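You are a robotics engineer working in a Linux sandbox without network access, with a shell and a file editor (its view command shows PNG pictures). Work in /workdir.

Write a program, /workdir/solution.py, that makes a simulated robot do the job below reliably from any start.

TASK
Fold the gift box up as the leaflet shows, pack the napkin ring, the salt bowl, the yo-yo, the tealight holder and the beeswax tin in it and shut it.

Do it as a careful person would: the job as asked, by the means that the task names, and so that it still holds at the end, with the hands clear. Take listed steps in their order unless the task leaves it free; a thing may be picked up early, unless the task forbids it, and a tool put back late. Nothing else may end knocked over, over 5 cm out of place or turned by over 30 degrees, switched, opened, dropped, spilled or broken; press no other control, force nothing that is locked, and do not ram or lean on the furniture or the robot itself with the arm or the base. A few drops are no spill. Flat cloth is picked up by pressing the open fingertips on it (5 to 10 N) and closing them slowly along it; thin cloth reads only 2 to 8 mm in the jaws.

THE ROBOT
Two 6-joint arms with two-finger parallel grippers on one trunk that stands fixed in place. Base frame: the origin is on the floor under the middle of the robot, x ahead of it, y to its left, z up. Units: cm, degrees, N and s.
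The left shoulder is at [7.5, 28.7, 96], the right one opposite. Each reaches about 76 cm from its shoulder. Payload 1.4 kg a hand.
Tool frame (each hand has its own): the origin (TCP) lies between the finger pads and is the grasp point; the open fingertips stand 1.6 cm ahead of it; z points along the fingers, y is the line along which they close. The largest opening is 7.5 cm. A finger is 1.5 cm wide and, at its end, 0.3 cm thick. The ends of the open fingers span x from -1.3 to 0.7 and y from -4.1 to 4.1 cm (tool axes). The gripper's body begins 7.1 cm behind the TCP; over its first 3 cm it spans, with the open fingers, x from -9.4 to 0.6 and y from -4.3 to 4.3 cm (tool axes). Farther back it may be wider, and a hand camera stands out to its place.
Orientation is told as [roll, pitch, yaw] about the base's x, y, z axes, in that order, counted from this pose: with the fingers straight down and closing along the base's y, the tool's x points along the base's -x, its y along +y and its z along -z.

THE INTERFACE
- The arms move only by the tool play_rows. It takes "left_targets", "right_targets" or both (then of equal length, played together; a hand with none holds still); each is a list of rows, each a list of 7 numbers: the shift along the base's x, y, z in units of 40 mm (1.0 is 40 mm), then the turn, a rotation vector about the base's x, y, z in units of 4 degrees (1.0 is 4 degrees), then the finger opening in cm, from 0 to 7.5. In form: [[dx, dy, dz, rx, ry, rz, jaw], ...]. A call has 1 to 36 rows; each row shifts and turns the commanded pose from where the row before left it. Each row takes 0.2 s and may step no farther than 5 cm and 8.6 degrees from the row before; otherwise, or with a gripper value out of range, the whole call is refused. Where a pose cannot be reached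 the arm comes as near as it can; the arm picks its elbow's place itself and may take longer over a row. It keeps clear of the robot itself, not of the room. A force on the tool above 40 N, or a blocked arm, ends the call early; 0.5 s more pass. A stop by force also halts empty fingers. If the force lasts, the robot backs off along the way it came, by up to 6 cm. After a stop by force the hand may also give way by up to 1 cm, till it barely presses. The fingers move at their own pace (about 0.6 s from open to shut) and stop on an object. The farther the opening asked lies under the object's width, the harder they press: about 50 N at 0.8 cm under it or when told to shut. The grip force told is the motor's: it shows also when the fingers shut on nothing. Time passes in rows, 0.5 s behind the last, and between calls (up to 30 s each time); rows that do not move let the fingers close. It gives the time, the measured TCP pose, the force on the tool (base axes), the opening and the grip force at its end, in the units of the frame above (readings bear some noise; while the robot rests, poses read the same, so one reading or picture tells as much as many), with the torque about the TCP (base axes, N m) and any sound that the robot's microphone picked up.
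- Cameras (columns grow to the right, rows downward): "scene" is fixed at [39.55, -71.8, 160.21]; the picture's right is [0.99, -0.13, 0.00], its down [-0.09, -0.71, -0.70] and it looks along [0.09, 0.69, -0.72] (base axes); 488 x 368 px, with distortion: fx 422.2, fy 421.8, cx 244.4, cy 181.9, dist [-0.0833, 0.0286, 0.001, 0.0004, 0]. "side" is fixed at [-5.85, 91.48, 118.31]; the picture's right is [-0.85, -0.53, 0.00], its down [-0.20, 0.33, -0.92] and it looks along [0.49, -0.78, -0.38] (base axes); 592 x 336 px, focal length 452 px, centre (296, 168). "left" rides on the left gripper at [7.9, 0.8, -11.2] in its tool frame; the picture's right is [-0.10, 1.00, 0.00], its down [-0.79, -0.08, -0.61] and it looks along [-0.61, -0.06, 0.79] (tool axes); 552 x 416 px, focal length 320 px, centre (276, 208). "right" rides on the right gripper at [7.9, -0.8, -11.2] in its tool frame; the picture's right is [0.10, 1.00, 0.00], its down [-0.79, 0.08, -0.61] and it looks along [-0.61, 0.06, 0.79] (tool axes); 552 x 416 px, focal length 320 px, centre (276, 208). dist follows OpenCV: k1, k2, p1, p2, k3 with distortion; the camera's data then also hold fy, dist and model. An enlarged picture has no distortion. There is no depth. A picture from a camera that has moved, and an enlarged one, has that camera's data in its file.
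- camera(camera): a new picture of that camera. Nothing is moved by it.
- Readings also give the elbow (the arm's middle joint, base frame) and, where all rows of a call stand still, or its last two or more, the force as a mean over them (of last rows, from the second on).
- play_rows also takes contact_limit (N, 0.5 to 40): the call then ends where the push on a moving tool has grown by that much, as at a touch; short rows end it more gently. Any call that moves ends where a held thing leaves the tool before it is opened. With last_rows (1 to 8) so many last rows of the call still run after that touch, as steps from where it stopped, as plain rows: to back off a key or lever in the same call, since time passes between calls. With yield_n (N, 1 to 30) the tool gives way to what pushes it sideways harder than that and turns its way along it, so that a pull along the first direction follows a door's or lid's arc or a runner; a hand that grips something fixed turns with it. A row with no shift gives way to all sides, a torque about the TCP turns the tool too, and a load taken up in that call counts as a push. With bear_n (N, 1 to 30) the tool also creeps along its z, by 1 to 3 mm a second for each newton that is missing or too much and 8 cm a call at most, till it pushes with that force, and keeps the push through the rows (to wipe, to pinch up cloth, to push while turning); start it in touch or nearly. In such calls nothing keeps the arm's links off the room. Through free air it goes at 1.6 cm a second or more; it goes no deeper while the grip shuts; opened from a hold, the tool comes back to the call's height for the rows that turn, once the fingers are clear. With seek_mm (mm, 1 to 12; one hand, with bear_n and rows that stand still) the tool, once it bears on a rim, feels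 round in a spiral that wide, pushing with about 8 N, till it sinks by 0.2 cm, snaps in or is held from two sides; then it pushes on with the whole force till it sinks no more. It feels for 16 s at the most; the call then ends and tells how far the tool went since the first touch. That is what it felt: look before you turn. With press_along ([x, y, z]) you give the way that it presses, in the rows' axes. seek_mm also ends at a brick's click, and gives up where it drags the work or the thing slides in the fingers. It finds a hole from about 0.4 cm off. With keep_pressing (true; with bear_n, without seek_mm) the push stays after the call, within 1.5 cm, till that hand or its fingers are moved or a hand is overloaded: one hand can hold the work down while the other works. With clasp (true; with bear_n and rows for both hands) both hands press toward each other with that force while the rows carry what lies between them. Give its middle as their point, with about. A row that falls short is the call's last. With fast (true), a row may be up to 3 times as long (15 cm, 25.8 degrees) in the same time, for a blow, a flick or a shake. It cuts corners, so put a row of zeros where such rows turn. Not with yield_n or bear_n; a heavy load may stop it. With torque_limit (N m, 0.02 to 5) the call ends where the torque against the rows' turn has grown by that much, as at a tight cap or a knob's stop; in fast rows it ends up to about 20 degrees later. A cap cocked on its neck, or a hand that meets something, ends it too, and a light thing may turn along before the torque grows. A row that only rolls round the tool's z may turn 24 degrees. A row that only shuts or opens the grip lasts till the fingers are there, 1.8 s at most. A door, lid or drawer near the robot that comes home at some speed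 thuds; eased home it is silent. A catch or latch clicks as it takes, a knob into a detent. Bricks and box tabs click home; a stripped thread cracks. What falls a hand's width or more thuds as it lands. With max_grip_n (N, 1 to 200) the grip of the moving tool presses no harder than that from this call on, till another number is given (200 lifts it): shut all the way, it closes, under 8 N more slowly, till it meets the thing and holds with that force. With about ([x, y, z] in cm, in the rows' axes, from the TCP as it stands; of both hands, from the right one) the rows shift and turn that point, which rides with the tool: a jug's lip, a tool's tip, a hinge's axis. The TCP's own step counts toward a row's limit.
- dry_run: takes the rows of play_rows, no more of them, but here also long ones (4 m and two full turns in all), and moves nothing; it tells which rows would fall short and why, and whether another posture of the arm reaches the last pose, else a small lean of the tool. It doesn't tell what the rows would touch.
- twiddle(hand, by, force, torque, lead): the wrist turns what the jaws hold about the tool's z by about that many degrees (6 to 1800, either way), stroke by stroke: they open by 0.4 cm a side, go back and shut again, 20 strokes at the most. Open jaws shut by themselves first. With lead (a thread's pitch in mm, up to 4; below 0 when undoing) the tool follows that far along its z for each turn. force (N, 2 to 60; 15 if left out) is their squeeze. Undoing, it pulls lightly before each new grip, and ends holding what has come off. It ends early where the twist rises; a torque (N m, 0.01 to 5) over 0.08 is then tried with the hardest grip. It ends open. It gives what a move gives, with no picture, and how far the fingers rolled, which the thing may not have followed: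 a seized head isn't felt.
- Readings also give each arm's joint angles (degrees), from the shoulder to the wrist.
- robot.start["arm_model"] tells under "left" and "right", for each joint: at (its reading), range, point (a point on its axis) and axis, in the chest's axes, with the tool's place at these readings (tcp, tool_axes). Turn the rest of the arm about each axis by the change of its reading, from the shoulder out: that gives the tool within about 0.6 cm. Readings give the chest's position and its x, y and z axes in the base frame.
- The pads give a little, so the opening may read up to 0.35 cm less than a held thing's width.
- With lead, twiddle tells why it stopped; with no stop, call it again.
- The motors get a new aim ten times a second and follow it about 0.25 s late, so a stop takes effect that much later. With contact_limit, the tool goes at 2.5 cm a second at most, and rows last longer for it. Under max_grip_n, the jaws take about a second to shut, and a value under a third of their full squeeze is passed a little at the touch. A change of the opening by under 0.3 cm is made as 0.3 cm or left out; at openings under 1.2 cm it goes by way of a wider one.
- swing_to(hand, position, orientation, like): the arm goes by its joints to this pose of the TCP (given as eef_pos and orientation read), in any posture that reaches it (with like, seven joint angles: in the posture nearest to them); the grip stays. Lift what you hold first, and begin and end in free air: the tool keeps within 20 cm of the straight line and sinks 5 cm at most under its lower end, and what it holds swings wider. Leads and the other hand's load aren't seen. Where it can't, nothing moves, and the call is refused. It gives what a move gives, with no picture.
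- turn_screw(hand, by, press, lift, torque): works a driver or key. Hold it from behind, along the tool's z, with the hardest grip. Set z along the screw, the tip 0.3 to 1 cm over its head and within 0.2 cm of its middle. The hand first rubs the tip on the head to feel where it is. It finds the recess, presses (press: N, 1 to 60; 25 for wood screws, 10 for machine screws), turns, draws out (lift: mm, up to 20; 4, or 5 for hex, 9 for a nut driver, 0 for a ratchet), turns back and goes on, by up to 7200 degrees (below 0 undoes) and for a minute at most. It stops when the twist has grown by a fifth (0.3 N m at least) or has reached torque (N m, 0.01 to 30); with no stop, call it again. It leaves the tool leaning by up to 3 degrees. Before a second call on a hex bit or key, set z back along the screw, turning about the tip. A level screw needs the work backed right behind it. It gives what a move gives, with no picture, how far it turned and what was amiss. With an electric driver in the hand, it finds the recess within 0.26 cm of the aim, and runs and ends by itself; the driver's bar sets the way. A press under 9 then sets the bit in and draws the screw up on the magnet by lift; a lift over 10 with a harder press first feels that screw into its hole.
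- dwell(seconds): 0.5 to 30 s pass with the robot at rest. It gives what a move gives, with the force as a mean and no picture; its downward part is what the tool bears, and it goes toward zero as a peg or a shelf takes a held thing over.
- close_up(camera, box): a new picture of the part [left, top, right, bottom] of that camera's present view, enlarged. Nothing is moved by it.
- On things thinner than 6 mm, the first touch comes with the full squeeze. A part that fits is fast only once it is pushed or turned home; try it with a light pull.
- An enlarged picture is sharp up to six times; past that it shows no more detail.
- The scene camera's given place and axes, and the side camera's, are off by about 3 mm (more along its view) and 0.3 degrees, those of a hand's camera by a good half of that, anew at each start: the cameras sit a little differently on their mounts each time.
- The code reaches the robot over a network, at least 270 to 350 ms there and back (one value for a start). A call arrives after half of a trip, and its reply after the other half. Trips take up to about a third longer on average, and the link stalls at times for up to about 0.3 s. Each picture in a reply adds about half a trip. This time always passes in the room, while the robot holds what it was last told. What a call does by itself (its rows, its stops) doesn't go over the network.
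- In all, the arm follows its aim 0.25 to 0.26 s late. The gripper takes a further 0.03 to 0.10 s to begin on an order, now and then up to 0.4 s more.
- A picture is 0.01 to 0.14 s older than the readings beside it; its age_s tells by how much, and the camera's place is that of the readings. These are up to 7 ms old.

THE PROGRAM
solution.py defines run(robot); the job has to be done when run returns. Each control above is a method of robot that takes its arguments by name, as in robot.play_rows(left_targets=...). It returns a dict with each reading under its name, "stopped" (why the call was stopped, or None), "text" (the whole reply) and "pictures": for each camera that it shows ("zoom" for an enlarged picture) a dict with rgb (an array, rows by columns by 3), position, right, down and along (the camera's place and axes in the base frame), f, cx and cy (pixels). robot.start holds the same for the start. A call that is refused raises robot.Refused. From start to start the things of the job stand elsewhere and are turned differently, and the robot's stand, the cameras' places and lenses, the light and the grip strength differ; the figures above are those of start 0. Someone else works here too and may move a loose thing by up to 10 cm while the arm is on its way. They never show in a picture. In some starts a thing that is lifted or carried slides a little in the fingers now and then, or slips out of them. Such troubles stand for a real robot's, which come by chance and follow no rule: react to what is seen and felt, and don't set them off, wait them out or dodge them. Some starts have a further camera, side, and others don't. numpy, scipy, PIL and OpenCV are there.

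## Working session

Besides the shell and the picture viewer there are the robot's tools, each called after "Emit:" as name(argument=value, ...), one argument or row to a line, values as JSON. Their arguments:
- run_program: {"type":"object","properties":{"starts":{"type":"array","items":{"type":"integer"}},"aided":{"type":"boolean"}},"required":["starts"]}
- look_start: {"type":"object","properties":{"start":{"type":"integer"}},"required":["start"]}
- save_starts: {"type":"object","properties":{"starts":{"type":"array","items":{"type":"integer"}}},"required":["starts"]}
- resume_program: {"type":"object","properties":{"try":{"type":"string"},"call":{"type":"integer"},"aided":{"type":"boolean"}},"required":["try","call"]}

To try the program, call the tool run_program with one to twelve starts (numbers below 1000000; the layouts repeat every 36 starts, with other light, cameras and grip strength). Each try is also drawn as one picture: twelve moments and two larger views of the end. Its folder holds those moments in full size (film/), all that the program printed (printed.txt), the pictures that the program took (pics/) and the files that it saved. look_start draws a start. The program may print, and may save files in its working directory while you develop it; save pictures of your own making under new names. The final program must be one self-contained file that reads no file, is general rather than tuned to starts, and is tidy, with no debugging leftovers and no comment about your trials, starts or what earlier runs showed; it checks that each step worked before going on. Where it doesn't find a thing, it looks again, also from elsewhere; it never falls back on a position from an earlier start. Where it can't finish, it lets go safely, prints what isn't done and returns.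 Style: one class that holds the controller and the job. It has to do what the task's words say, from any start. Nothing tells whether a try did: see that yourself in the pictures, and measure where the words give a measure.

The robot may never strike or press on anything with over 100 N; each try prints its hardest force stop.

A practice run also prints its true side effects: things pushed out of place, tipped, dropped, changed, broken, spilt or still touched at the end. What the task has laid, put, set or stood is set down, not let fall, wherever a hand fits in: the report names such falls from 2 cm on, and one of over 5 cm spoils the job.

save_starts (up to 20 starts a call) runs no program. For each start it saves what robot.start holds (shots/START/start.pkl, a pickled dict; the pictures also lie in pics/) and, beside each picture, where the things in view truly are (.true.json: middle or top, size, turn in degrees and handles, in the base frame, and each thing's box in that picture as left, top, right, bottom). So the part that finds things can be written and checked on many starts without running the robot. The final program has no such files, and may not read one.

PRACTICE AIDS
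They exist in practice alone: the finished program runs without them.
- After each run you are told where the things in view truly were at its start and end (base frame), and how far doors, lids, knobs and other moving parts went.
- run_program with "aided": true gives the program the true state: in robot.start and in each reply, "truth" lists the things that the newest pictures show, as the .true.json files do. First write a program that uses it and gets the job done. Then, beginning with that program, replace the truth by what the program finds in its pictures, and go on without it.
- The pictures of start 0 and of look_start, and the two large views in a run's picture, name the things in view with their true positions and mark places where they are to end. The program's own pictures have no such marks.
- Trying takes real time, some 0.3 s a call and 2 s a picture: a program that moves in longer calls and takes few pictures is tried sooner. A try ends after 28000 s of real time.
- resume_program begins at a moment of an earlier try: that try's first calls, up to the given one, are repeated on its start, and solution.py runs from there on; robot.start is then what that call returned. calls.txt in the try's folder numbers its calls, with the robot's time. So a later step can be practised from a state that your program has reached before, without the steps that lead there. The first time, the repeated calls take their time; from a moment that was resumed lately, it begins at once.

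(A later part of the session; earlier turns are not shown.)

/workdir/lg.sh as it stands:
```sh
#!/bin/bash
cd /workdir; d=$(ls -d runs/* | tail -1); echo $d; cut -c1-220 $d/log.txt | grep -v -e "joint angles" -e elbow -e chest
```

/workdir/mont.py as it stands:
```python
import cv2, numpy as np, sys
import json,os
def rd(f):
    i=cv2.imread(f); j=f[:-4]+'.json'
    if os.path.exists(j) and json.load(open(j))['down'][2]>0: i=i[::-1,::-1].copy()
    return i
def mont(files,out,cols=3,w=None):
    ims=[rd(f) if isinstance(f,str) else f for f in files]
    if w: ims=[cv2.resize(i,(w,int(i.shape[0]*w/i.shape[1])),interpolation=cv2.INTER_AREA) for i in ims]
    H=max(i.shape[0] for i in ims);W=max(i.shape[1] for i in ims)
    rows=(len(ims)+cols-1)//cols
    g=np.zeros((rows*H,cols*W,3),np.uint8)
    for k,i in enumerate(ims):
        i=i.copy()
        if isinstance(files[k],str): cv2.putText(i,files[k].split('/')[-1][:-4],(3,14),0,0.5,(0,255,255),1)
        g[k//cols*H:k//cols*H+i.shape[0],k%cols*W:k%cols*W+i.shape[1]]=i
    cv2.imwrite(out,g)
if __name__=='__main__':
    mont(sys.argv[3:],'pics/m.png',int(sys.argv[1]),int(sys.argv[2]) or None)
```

Emit:
resume_program(
  try="042_start7",
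  call=104,
  aided=true,
)

```text
start 7: the program ran to its end; ended at 371 s after 28 calls; force stops 0; side effects: none; picture: runs/048_start7/film.png
truly, at the start (base frame, cm): gift box middle [42.7, 7.7, 74.1], turned 23.0 degrees; napkin ring middle [27.1, -15.5, 75.2], turned 51.0 degrees; gift box inside top [42.7, 7.9, 74.3], turned 23.0 degrees; salt bowl middle [35.4, -21.7, 75.2], turned -157.0 degrees; yo-yo middle [56.1, -23.1, 75.2], turned 11.0 degrees; tealight holder middle [25.9, -23.5, 75.2], turned -94.0 degrees; beeswax tin middle [42.2, -41.3, 75.0], turned 75.0 degrees; gift box left side middle [32.1, 3.1, 74.1], turned to 0.0 degrees (shut 90.0, open 0.0); gift box left front ear middle [37.0, -8.1, 74.1], turned to -0.0 degrees (shut 90.0, open 0.0); gift box left back ear middle [27.3, 14.2, 74.1], turned to 0.0 degrees (shut 90.0, open 0.0); gift box front wall middle [47.6, -3.4, 74.1], turned to -0.0 degrees (shut 90.0, open 0.0); gift box back wall middle [37.9, 18.8, 74.1], turned to -0.0 degrees (shut 90.0, open 0.0); gift box wall top middle [48.7, -6.0, 74.1], turned to -0.0 degrees (shut 90.0, open 0.0); gift box inner wall middle [49.8, -8.5, 74.1], turned to 0.0 degrees (shut 90.0, open 0.0); gift box left lid wing middle [23.5, 25.6, 74.1], turned to 0.0 degrees (shut 90.0, open 0.0); gift box right side middle [53.4, 12.3, 74.1], turned to 0.0 degrees (shut 90.0, open 0.0)
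truly, at the end (base frame, cm): gift box middle [38.5, 8.5, 74.2], turned 1.0 degrees; napkin ring middle [27.1, -15.5, 75.2], turned 51.0 degrees; gift box inside top [38.5, 8.6, 74.3], turned 1.0 degrees; salt bowl middle [35.4, -21.7, 75.2], turned -157.0 degrees; yo-yo middle [56.1, -23.1, 75.2], turned 11.0 degrees; tealight holder middle [25.9, -23.5, 75.2], turned -94.0 degrees; beeswax tin middle [42.2, -41.3, 75.0], turned 75.0 degrees; gift box wall top middle [38.6, -0.9, 79.1], turned to 77.6 degrees (shut 90.0, open 0.0); gift box left side middle [29.4, 8.3, 76.6], turned to 91.5 degrees (shut 90.0, open 0.0); gift box inner wall middle [38.6, -0.5, 76.8], turned to 101.4 degrees (shut 90.0, open 0.0); gift box front wall middle [38.6, -1.2, 76.6], turned to 89.6 degrees (shut 90.0, open 0.0); gift box right front ear middle [44.9, -0.8, 76.7], turned to 89.7 degrees (shut 90.0, open 0.0); gift box left back ear middle [32.0, 17.6, 76.5], turned to 92.2 degrees (shut 90.0, open 0.0); gift box left front ear middle [32.5, -1.0, 76.5], turned to 89.6 degrees (shut 90.0, open 0.0); gift box right side middle [47.7, 8.6, 76.6], turned to 88.6 degrees (shut 90.0, open 0.0); gift box back wall middle [38.2, 20.6, 74.1], turned to -0.0 degrees (shut 90.0, open 0.0)
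truly, parts that move: gift box left side turns from 90 (shut) to 0 (open) degrees: 0 at the start, 0 to 91.9 on the way, 91.5 at the end; gift box left front ear turns from 90 (shut) to 0 (open) degrees: -0 at the start, -0 to 104.7 on the way, 89.6 at the end; gift box left back ear turns from 90 (shut) to 0 (open) degrees: 0 at the start, 0 to 92.2 on the way, 92.2 at the end; gift box front wall turns from 90 (shut) to 0 (open) degrees: -0 at the start, -0 to 91.1 on the way, 89.6 at the end; gift box back wall turns from 90 (shut) to 0 (open) degrees: -0 at the start, -2 to 0.1 on the way, -0 at the end; gift box wall top turns from 90 (shut) to 0 (open) degrees: -0 at the start, -0.1 to 97.9 on the way, 77.6 at the end; gift box inner wall turns from 90 (shut) to 0 (open) degrees: 0 at the start, 0 to 108.6 on the way, 101.4 at the end; gift box left lid wing turns from 90 (shut) to 0 (open) degrees: 0 at the start, 0 to 0.1 on the way, 0.1 at the end
```

```bash
cd /workdir && ./lg.sh | sed -E 's/ [LR][BF]E=[0-9]+//g' | tail -22; d=$(ls -d runs/* | tail -1); python3 mont.py 2 700 $d/pics/*zoom.png
```

```text
   > right joints allow a turn about the tool's z of: [80.0, -160.0]
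closing box0.3,0.8,1 IW=64 FW=89 LS=92 WT=96 RS=90 r[ 3.1 -0.1  0.4] dR[ 0 -2  0] w2.54 g13 F[4 0 0]
   > right joints allow a turn about the tool's z of: [80.0, -160.0]
closing box0.3,0.8,1 IW=69 FW=89 LS=92 WT=92 RS=90 r[ 3.  -0.1  0.3] dR[ 0 -2  0] w2.43 g23 F[ 2  0 -1]
   > right joints allow a turn about the tool's z of: [80.0, -160.0]
closing box0.3,0.7,1 FW=90 IW=109 LS=92 WT=72 RS=88 r[ 1.6 -0.1  0.4] dR[ 0 -2  1] w0.92 g28 F[ 4 -3 -1]
   > right joints allow a turn about the tool's z of: [80.0, -160.0]
closing box0.3,0.7,1 FW=90 IW=108 LS=92 WT=72 RS=88 r[ 1.4 -0.1  0.4] dR[ 0 -1  1] w0.86 g55 F[1 0 0]
   > right joints allow a turn about the tool's z of: [80.0, -160.0]
closed box0.3,0.7,1 FW=90 IW=108 LS=92 WT=72 RS=88 r[ 1.4 -0.1  0.4] dR[ 0 -1  1] w0.86 g55 F[ 2  0 -1]
   > right joints allow a turn about the tool's z of: [80.0, -150.0]
free box0.3,0.7,1 LS=92 WT=76 IW=103 FW=90 RS=88 r[ 2.2 -0.1  9.4] dR[0 0 0] w4.0 g0 F[ 0  0 -1]
   > right joints allow a turn about the tool's z of: [80.0, -160.0]
   > right joints allow a turn about the tool's z of: [80.0, -160.0]
press box0.3,0.6,1 WT=77 FW=90 IW=102 LS=92 RS=88 r[-0.4  0.3  3.3] dR[1 2 0] w0.0 g42 F[-1  1  0]
   > right joints allow a turn about the tool's z of: [80.0, -150.0]
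press box0.3,0.6,1 FW=90 IW=102 WT=77 LS=92 RS=88 r[-1.   0.6  1.7] dR[1 3 0] w0.0 g42 F[-1  0  0]
   > right joints allow a turn about the tool's z of: [80.0, -150.0]
press box0.3,0.6,1 FW=90 LS=92 IW=102 WT=77 RS=89 r[-1.7  0.8  0.1] dR[1 5 0] w0.0 g42 F[ 1 -1  4]
   > right joints allow a turn about the tool's z of: [80.0, -150.0]
free box0.3,0.6,1 LS=92 WT=77 IW=102 FW=90 RS=89 r[ 0.2 -3.   9. ] dR[0 0 0] w0.0 g42 F[-2  4 -1]
   > left joints allow a turn about the tool's z of: [60.0, -190.0]
```

View /workdir/pics/m.png

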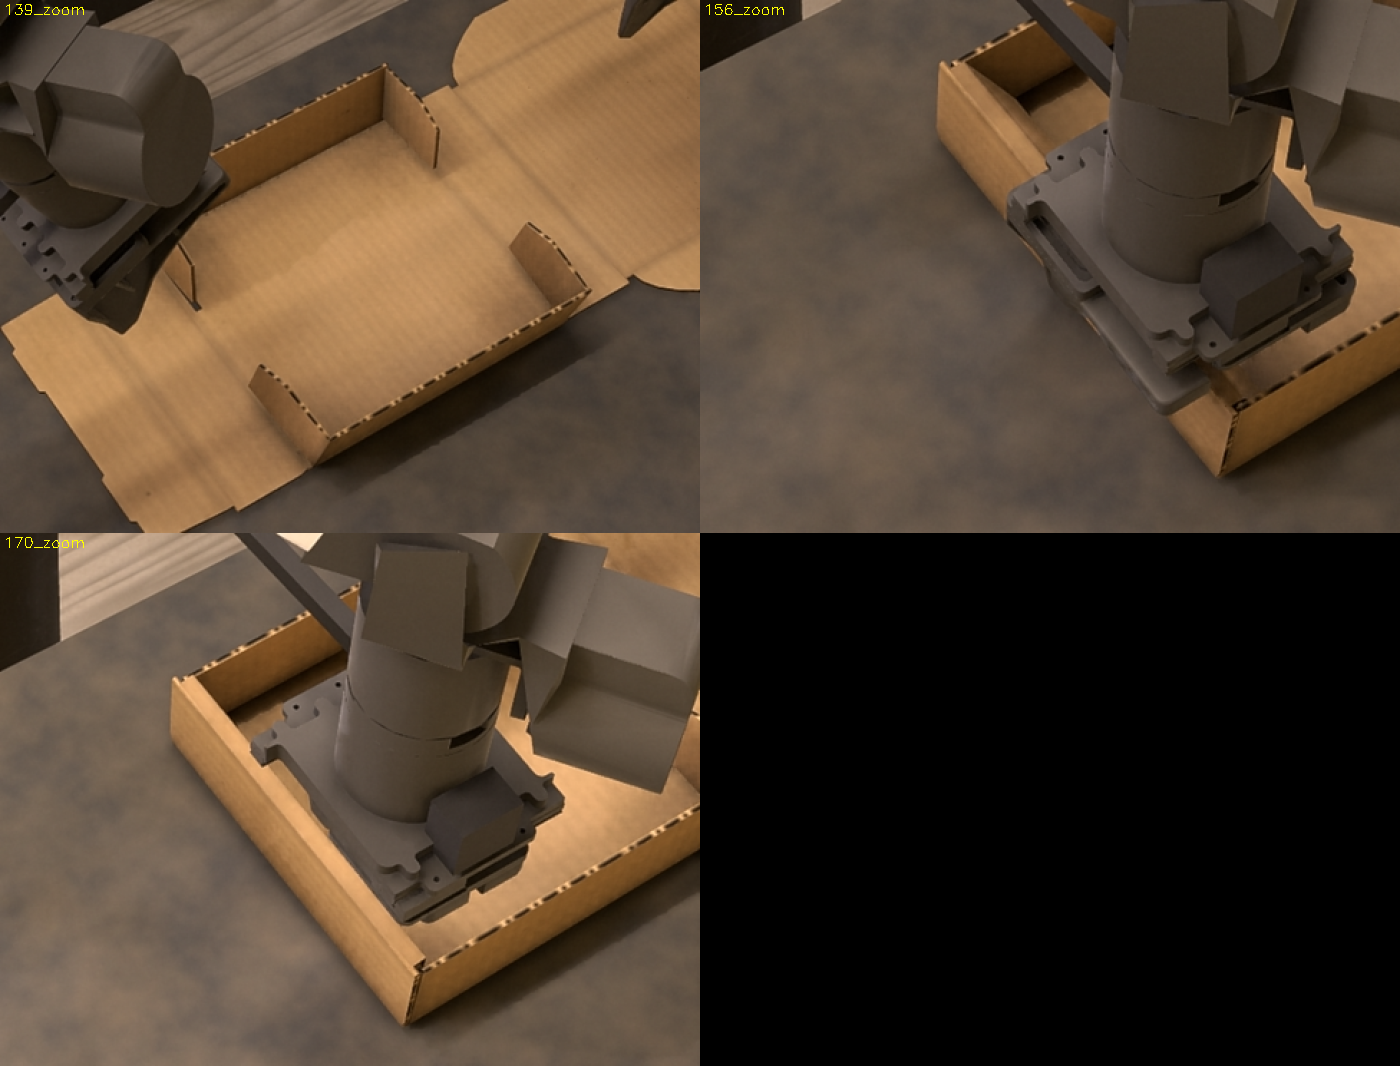

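```bash
cd /workdir && ls && wc -l dev/*.py
```

```text
dev
lg.sh
mk.sh
mock.py
mont.py
pics
rect.py
runs
shots
showtruth.py
solution.py
start0
   10 dev/a1.py
   24 dev/a2.py
   21 dev/a3.py
   20 dev/a4.py
   14 dev/a5.py
   13 dev/a6.py
   11 dev/a7.py
   14 dev/a8.py
   37 dev/a9.py
   38 dev/a9b.py
   16 dev/b1.py
   61 dev/base.py
   13 dev/cal0.py
    1 dev/calvals.py
   15 dev/col0.py
   19 dev/col1.py
   31 dev/ctl0.py
   63 dev/ctl1.py
   90 dev/ctl2.py
   21 dev/e1.py
   15 dev/e10.py
   33 dev/e11.py
   33 dev/e12.py
   31 dev/e13.py
   31 dev/e14.py
   21 dev/e15.py
   30 dev/e16.py
   19 dev/e2.py
   12 dev/e3.py
    9 dev/e4.py
   19 dev/e5.py
   29 dev/e6.py
   21 dev/e7.py
   30 dev/e8.py
   32 dev/e9.py
   16 dev/f1.py
   31 dev/f2.py
    4 dev/f3.py
    8 dev/f4.py
   17 dev/f5.py
   53 dev/lib2.py
   34 dev/vis0.py
 1060 total
```

```bash
cd /workdir && cat dev/base.py dev/ctl2.py dev/lib2.py && cat mk.sh lg.sh
```

```text
import numpy as np, cv2, time, pickle
from scipy.spatial.transform import Rotation as Rot
from scipy.optimize import least_squares
np.set_printoptions(precision=2,suppress=True,linewidth=200)
R0=np.diag([-1.,1,-1])
def rv(v): return Rot.from_rotvec(v).as_matrix()
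def lg(R): return Rot.from_matrix(R).as_rotvec()
def unit(v): v=np.asarray(v,float); return v/np.linalg.norm(v)
def rot(ax,deg): return rv(unit(ax)*np.radians(deg))
def T(R=np.eye(3),p=(0,0,0)):
    M=np.eye(4); M[:3,:3]=R; M[:3,3]=p; return M
def inv(M): return T(M[:3,:3].T,-M[:3,:3].T@M[:3,3])
def ap(M,P): return np.asarray(P,float)@M[:3,:3].T+M[:3,3]
def rpy2R(o): return Rot.from_euler('xyz',o,degrees=True).as_matrix()@R0
def R2rpy(R): return Rot.from_matrix(R@R0).as_euler('xyz',degrees=True)
def frame(z,x=None,y=None):
    z=unit(z)
    if x is not None:
        y=unit(np.cross(z,x)); x=np.cross(y,z)
    else:
        x=unit(np.cross(y,z)); y=np.cross(z,x)
    return np.stack([x,y,z],1)
J=[0,1,3,4,5,6]
SG={'left':1,'right':-1}
LO=np.array([-148,-88,2,-88,2,-118.]); HI=np.array([173,118,175,88,178,118.])
FA=np.hypot(24.5,6); FB=np.degrees(np.arctan2(6,24.5))
def Rx(a): c,s=np.cos(np.radians(a)),np.sin(np.radians(a)); return np.array([[1,0,0],[0,c,-s],[0,s,c]])
def Ry(a): c,s=np.cos(np.radians(a)),np.sin(np.radians(a)); return np.array([[c,0,s],[0,1,0],[-s,0,c]])
def Rz(a): c,s=np.cos(np.radians(a)),np.sin(np.radians(a)); return np.array([[c,-s,0],[s,c,0],[0,0,1]])
def chain(h,q):
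    g=SG[h]
    L=[T(Rz(-g*q[0]),(5.99,30*g,96))]
    for R,p in ((Ry(q[1]),(2,0,0)),(Ry(q[2]-90),(0,0,26.4)),(Ry(q[3]),(24.5,0,6)),(Rz(g*(q[4]-90)),(7.4,0,0)),(Rx(-g*q[5]),(0,0,0)),(Ry(90),(16.62,0,-4.4))):
        L.append(L[-1]@T(R,p))
    return L
def fk(h,q): return chain(h,q)[-1]
def ik(h,M):
    """joint angles and the least margin to a limit (deg); negative if out of reach"""
    g=SG[h]; w=ap(M,(-4.4,0,-16.62))-(5.99,30*g,96)
    a=np.degrees(np.arctan2(w[1],w[0])); R=Rz(-a)@M[:3,:3]@Ry(-90); z=R[:,0]
    b=np.degrees(np.arcsin(np.clip(z[1],-1,1))); ph=np.degrees(np.arctan2(-z[2],z[0]))
    if ph<-90: ph+=360
    X=Rz(-b)@Ry(-ph)@R; r=np.degrees(np.arctan2(X[2,1],X[1,1]))
    u=np.hypot(w[0],w[1])-2-7.4*np.cos(np.radians(ph)); v=w[2]+7.4*np.sin(np.radians(ph)); d=np.hypot(u,v)
    e=np.degrees(np.arccos(np.clip((d*d-26.4**2-FA**2)/(2*26.4*FA),-1,1)))
    q2=np.degrees(np.arctan2(u,v)-np.arctan2(FA*np.sin(np.radians(e)),26.4+FA*np.cos(np.radians(e))))
    q3=e+FB
    q=np.array([-g*a,q2,q3,ph-q2-q3+90,90+g*b,-g*r])
    return q,min(np.min(q-LO),np.min(HI-q),(26.4+FA-0.3-d)*8)
def proj(c,P):
    d=np.asarray(P)-c['position']; z=d@c['along']; x=(d@c['right'])/z; y=(d@c['down'])/z
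    if 'dist' in c:
        k1,k2,p1,p2,k3=c['dist']; r=x*x+y*y; g=1+k1*r+k2*r*r+k3*r**3
        x,y=x*g+2*p1*x*y+p2*(r+2*x*x),y*g+p1*(r+2*y*y)+2*p2*x*y
    return np.stack([c['cx']+c['f']*x,c['cy']+c.get('fy',c['f'])*y],-1)
def camT(c): return T(Rot.from_matrix(np.stack([c['right'],c['down'],c['along']],1)).as_matrix(),c['position'])
def nudge(C,x): return C@T(rv(np.radians(x[3:6])),x[:3])
def jac(h,q,tip=(0,0,0)):
    L=chain(h,q); g=SG[h]; p=ap(L[-1],tip)
    A=np.array([M[:3,:3]@a for M,a in zip(L,[(0,0,-g),(0,1,0),(0,1,0),(0,1,0),(0,0,g),(-g,0,0)])])
    return np.vstack([np.cross(A,[p-M[:3,3] for M in L[:6]]).T,A.T])
HANDS=('left','right')
LOG=open('log.txt','w')
def say(*a): print(*a,file=LOG,flush=True)
SHORT={'left front ear':'LFE','right front ear':'RFE','left back ear':'LBE','right back ear':'RBE','left side':'LS','right side':'RS','front wall':'FW','wall top':'WT','inner wall':'IW','back wall':'BW','lid':'LID','left lid wing':'LW','right lid wing':'RW','lid flap':'FL'}
MOUNT={h:T(Rot.from_matrix([[-0.097*g,-0.787,-0.61],[0.995,-0.077*g,-0.06*g],[0,-0.612,0.791]]).as_matrix(),(7.95,0.8*g,-11.25)) for h,g in SG.items()}
KJ=np.array([80,80,80,10,10,10.])
LAG=np.array([.17,.36,.27,.21,.24,.24])
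DOWN=(0,0,-1)
def sin(a): return np.sin(np.radians(a))
def cos(a): return np.cos(np.radians(a))
K=dict
class Ctl:
    """keys: p,R,push in frame s.F; tip=(x,side,z): tool point (x, side*w/2, z); w opening; sq squeeze under w; v cm/row; n least rows"""
    def __init__(s,robot,cal):
        s.r=robot; s.last=robot.start; s.cal={h:np.array(cal[h]) for h in HANDS}; s.ang={}; s.note()
        s.jaw={h:float(np.clip(s.last[h+'_gripper_width'],0,7.5)) for h in HANDS}
        s.B=s.F=boxpose(robot.start['truth']); s.cams={}; s.qd={}; s.way={h:np.zeros(6) for h in HANDS}; s.cmd={}; s.key={}
        for h in HANDS: s.key[h]=K(w=s.jaw[h],sq=0,tip=np.array((0,0,1.65))); s.sync(h)
    def note(s):
        for t in s.last['truth']:
            if 'now' in t and t['name'][9:] in SHORT: s.ang[SHORT[t['name'][9:]]]=t['now']
        s.ang['IN']=s.ang.get('IW',0)+s.ang.get('WT',0)
    def sync(s,h): s.cmd[h]=s.read(h); s.key[h].update(M=s.true(h),push=np.zeros(3)); s.qd[h]=ik(h,s.cmd[h])[0]
    def read(s,h): return T(rpy2R(s.last[h+'_orientation']),s.last[h+'_eef_pos'])
    def true(s,h): return calfk(h,ik(h,s.read(h))[0],s.cal[h])
    def w(s,h): return s.last[h+'_gripper_width']
    def toq(s,h,W):
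        M=W
        for i in range(3):
            E=calfk(h,ik(h,M)[0],s.cal[h]); M=T(W[:3,:3]@E[:3,:3].T@M[:3,:3],M[:3,3]+W[:3,3]-E[:3,3])
        return ik(h,M)
    def point(s,k,tip=None): return np.array(k['tip'] if tip is None else tip)*(1,k['w']/2,1)
    def resolve(s,a,k):
        b={**a,**{n:k[n] for n in ('w','sq','tip') if n in k}}; Fr=s.F[:3,:3]
        R=Fr@k['R'] if 'R' in k else a['M'][:3,:3]
        p=ap(s.F,k['p']) if 'p' in k else ap(a['M'],s.point(a,b['tip']))+Fr@k.get('by',(0,0,0))
        b['M']=T(R,p-R@s.point(b))
        if 'push' in k: b['push']=Fr@k['push']
        return b
    def swing(s,h,**k):
        w=k.get('w',s.key[h]['w']); b=s.resolve(s.key[h],k); q,m=s.toq(h,b['M']); M=fk(h,q)
        if m<0: say('LIMIT swing',h,q,m); raise RuntimeError('limit')
        s.last=s.r.swing_to(hand=h,position=M[:3,3].tolist(),orientation=R2rpy(M[:3,:3]).tolist(),like=np.insert(q,2,0).tolist()); s.cmd[h]=M; s.key[h]=b; s.qd[h]=q; s.note()
    def go(s,left=None,right=None,hold=0,**kw):
        P={h:(w if isinstance(w,list) else [w]) for h,w in (('left',left),('right',right)) if w is not None}
        rows={h:[] for h in P}; low=np.full(4,99.)
        for j in range(max(map(len,P.values()))):
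            Kk={h:P[h][j] if j<len(P[h]) else {} for h in P}; A=dict(s.key); Bk={h:s.resolve(A[h],Kk[h]) for h in P}
            n=int(np.ceil(max(max(np.linalg.norm(Bk[h]['M'][:3,3]-A[h]['M'][:3,3])/Kk[h].get('v',2),np.degrees(np.linalg.norm(lg(Bk[h]['M'][:3,:3]@A[h]['M'][:3,:3].T)))/Kk[h].get('deg',6),Kk[h].get('n',1),np.linalg.norm(Bk[h]['push']-A[h]['push'])/3) for h in P)-1e-6))
            for t in np.arange(1,n+1)/n:
                for h in P:
                    a,b=A[h],Bk[h]; mix=lambda x,y: x+t*(y-x); ta,tb=s.point(a,b['tip']),s.point(b); tip=mix(ta,tb)
                    R=rv(lg(b['M'][:3,:3]@a['M'][:3,:3].T)*t)@a['M'][:3,:3]
                    q,m=s.toq(h,T(R,mix(ap(a['M'],ta),ap(b['M'],tb))-R@tip)); w=mix(a['w'],b['w']); tg=tablegap(h,q,w)
                    q=q+np.degrees(jac(h,q,tip)[:3].T@mix(a['push'],b['push'])/100/KJ); m=min(m,ik(h,fk(h,q))[1])
                    if m<-8: say('LIMIT',h,j,q,m); raise RuntimeError('limit')
                    q=np.clip(q,np.maximum(LO,(-999,-999,22,-999,0,-999)),HI)
                    s.way[h]=np.clip(s.way[h]+(q-s.qd[h])/0.08,-1,1); s.qd[h]=q; M=fk(h,q+LAG*s.way[h])
                    d=np.round(M[:3,3]-s.cmd[h][:3,3],2); r=np.degrees(lg(M[:3,:3]@s.cmd[h][:3,:3].T)); r=np.round(r*min(1,8.4/(np.linalg.norm(r)+1e-9)),1)
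                    jaw=float(np.clip(w-b['sq'],0,7.5))
                    if abs(jaw-s.jaw[h])>=0.299 or jaw in (0,7.5): s.jaw[h]=jaw
                    rows[h].append([*(d/4),*(r/4),s.jaw[h]]); s.cmd[h]=T(rv(np.radians(r))@s.cmd[h][:3,:3],s.cmd[h][:3,3]+d)
                    qw=q if m<low[0] else qw; low[:3]=np.minimum(low[:3],(m,bodygap(h,q,w),tg))
                low[3]=min(low[3],gap(s.qd['left'],s.qd['right'],s.jaw['left'],s.jaw['right']))
            s.key.update(Bk)
        if (low<(2,1,0.3,1.5)).any(): say('   TIGHT joint/body/table/arms',low.round(1),qw.round() if low[0]<2 else '')
        for h in P: rows[h]+=[[0]*6+[s.jaw[h]]]*hold
        for i in range(0,len(rows[h]),36):
            s.last=s.r.play_rows(**{h+'_targets':np.array(rows[h][i:i+36]).tolist() for h in P},**kw); s.note()
            for l in s.last.get('text','').splitlines():
                if not l.startswith(('left_','right_','time_s','chest','truth')): say('   >',l[:150])
            if s.last['stopped']:
                say('STOPPED',s.last['stopped'])
                for h in P: s.sync(h)
                return False
        return True
    def state(s,tag='',*hs):
        tr=s.last['truth']; b=[t for t in tr if t['name']=='gift box'][0]; Fi=inv(s.F); B=inv(s.B)@boxpose(tr); out=[]
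        for h in hs:
            M=Fi@s.true(h); k=s.key[h]
            out.append(f"{h[0]}{ap(M,s.point({**k,'w':s.w(h)})).round(1)} dR{(Fi[:3,:3]@np.degrees(lg(s.true(h)[:3,:3]@k['M'][:3,:3].T))).round().astype(int)} w{s.w(h)} g{s.last[h+'_gripper_force']:.0f} F{(Fi[:3,:3]@s.last[h+'_contact_force']).round().astype(int)}")
        say(tag,'box%.1f,%.1f,%.0f'%(*B[:2,3],np.degrees(lg(B[:3,:3])[2])),*(['tilt',b['tilt']] if b['tilt'] else []),' '.join('%s=%.0f'%(SHORT[t['name'][9:]],t['now']) for t in tr if abs(t.get('now',0))>=1.5),*out)
    def pic(s,h):
        r=s.r.camera(camera=h); s.last={**s.last,'truth':r['truth']}; s.note(); s.cams[h]=r['pictures'][h]; return r['pictures'][h]
    def zoom(s,cam,p,r):
        c=s.r.start['pictures'].get(cam) or s.cams.get(cam) or s.pic(cam); p=ap(s.F,p)
        if cam in HANDS: C=s.true(cam)@MOUNT[cam]; c={**c,'position':C[:3,3],'right':C[:3,0],'down':C[:3,1],'along':C[:3,2]}
        u,v=proj(c,p); z=(p-c['position'])@c['along']; h,w=c['rgb'].shape[:2]; a=c['f']*r/z; b=a*w/h
        return s.r.close_up(camera=cam, box=[int(max(0,u-b)),int(max(0,v-a)),int(min(w,u+b)),int(min(h,v+a))])
    def find(s): s.B=s.F=boxpose(s.last['truth'])
def margin(s,h,keys):
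    a=s.key[h]; m=99
    for k in keys:
        a=s.resolve(a,k); q,j=ik(h,a['M']); m=min(m,j/4,bodygap(h,q,a['w']),tablegap(h,q,a['w'])*2)
        if m<-2: break
    return m
def park(s,h):
    s.F=np.eye(4); g=SG[h]; s.swing(h,R=Rz(35*g)@frame((0.4,0,-1),x=(-1,0,0)),p=(33,52*g,98),tip=(0,0,1.65))
HINGE={'LS':(0,(-9.15,0),4.88),'RS':(180,(9.15,0),4.88),'IN':(90,(0,-14.9),4.93),'LW':(0,(-8.7,25),4.09),'RW':(180,(8.7,25),4.09),'FL':(-90,(0,32.9),4.07)}
RR=lambda fl,roll,pitch=0: Ry(roll)@Rx(pitch)@frame(DOWN,y=(fl,0,0))
TIPZ={'left':1.7,'right':1.55}
def fold(s,n,N=18,G=12,G2=10,top=50,goal=78,hands=HANDS):
    a,p,L=HINGE[n]; h=fl=None
    for k in range(8):
        if h and n!='LS': s.pic(h)
        s.find(); H=s.F=s.B@T(Rz(a),(*p,0)); a0=s.ang.get(n,0); d=min(3,7.1-L*cos(a0)); first=a0<8; r0=-4 if first else 0; tr=[]
        if a0>goal: break
        m,h,fl,p1=max((min(6,margin(s,g,[K(R=RR(f,r,pp),p=(dd,0,0.3),tip=(0,f,1.65),w=w) for r,pp,w,dd in ((-4,0 if first else p1,7.5,2.5),(top,p1,1,3))]))-0.03*abs(p1),g,f,p1) for g in ([h] if h else hands) for f in ([fl] if fl else (1,-1)) for p1 in (-35,-25,-15,0,15,25,35))
        if first: p1=0
        go=lambda *k,**kw: s.go(**{h:list(k)},**kw); R=lambda r: RR(fl,r,p1); tip=(-0.6*np.sign(p1)*fl,fl,TIPZ[h])
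        def note(r): tr.append('%s:%.0f/%.1f/%d/%.1f'%(r,s.ang.get(n,0),s.w(h),s.last[h+'_gripper_force'],ap(inv(boxpose(s.last['truth'])@T(Rz(a),(*p,0)))@s.true(h),(0,fl*s.w(h)/2,1.7))[0]))
        if k==0: park(s,HANDS[h=='left']); s.F=H; s.swing(h,R=R(0),p=(2,0,9),tip=tip,w=s.jaw[h])
        go(K(R=R(r0*.7),p=(d,0,1.5+L*sin(a0)),w=7.5,sq=0,tip=tip),K(p=(d,0,1.2)),K(p=(d,0,0.1),v=0.4),K(R=R(r0),p=(d,0,0.3),push=(0,0,-N)),K(w=d+L*cos(a0)-0.3,sq=6,n=2),hold=2,max_grip_n=G if first else G2); note('bit')
        w=s.w(h)
        if first: go(K(w=w,R=R(0)),K(R=R(22),w=w-0.3,deg=5),hold=2); note(22)
        else:
            go(K(R=R(top-8),w=w-1.5,deg=5)); note(top-8)
            if s.w(h)<3.2: go(K(w=1,R=R(top),n=5),hold=10); note(top)
            else: go(K(w=s.w(h),R=R(top)),hold=8); note(top)
        go(K(w=s.w(h),sq=0),K(R=R(0),w=7.5),K(push=(0,0,0)),K(by=(0,0,6))); s.state(f"{n} m{m:.1f} {h[0]}{fl} p{p1} "+' '.join(tr))
    return h,fl
def carry(s,h,fl,x,goal,y=0):
    s.find(); go=lambda *k,**kw: s.go(**{h:list(k)},**kw)
    go(K(R=RR(fl,0),p=(x,y,7),tip=(0,0,1.65),w=4,sq=0),K(p=(x,y,2)),K(w=0),hold=3,max_grip_n=20)
    s.F=T(Rz(goal[2]),(*goal[:2],74)); go(K(R=RR(fl,0),p=(x,y,2.1),v=1.2,deg=3),K(p=(x,y,2),n=2),K(w=3),K(by=(0,0,7))); s.B=s.F; s.state('carried')
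def press(s,h,x,y,pitch=25,N=16,w=7):
    g=SG[h]; s.F=s.B; R=RR(g,0,-g*pitch); tip=(0.6,0,TIPZ[h])
    s.swing(h,R=R,p=(x,y,10),tip=tip,w=s.jaw[h],sq=0)
    s.go(**{h:[K(p=(x,y,1.3),w=w),K(p=(x,y,0.1),v=0.4),K(p=(x,y,0.3),push=(0,0,-N))]})
def release(s,h): s.F=s.B; s.go(**{h:[K(push=(0,0,0)),K(by=(0,0,9))]})
def ear(s,h,sx,sy,wend=1.6):
    g=SG[h]; s.find(); go=lambda *k,**kw: s.go(**{h:list(k)},**kw)
    P=lambda u,v,z=1.6: (sx*(9.15-u),sy*(9.33-v),z); R=RR(g,0,-g*32); tip=(-0.6,-sx*g,TIPZ[h]); r=3.6
    go(K(R=R,tip=tip,p=P(-3.2,-3.4,6.5),w=1.3,sq=0),K(p=P(-3.2,-3.4)),K(p=P(-1,-3.5)))
    for a in (30,60,90): go(K(p=P(r*sin(a-15),-r*cos(a-15))),K(p=P(r*sin(a),-r*cos(a)),w=1.3+a/23)); s.state(' ear%d'%a,h)
    go(K(p=P(3.5,1)),K(p=P(3,2),w=4.2),K(p=P(2.4,2.6),w=3)); s.state(' ear',h)
    go(K(p=P(wend-0.15,2.6),w=wend,n=3),hold=8,max_grip_n=20); s.state(' pinch',h)
    go(K(p=P(4.5,2.2),w=6.5,n=3),K(p=P(4.2,-1.2)),K(p=P(4.2,-1.5,6.5))); s.state(' free')
def gripside(s,h,sx,y,pitch=28,N=12,lean=7):
    g=SG[h]; s.find(); R=RR(g,sx*lean,-g*pitch); tip=(0.6,0,TIPZ[h]); x=sx*9.2
    s.go(**{h:[K(R=R,p=(x+sx*.7,y,7),tip=tip,w=4,sq=0),K(p=(x,y,1.2)),K(w=0,n=3)]},hold=2,max_grip_n=20)
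    s.go(**{h:[K(p=(x,y,0.1),v=0.4),K(p=(x,y,0.3),push=(0,0,-N))]})
def letgo(s,h): s.go(**{h:[K(push=(0,0,0)),K(by=(0,0,0.3)),K(w=3,n=2),K(by=(0,0,8))]})
#!/bin/bash
cd /workdir; cat dev/base.py dev/cal0.py dev/calvals.py <(sed -n '/^def boxpose/,$p' dev/ctl0.py) dev/col1.py dev/ctl2.py "$@" > solution.py
cat >> solution.py <<'F'
_run=run
def run(robot):
    pickle.dump({k:v for k,v in robot.start.items() if k!='pictures'},open('first.pkl','wb')); _run(robot)
F
#!/bin/bash
cd /workdir; d=$(ls -d runs/* | tail -1); echo $d; cut -c1-220 $d/log.txt | grep -v -e "joint angles" -e elbow -e chest
```

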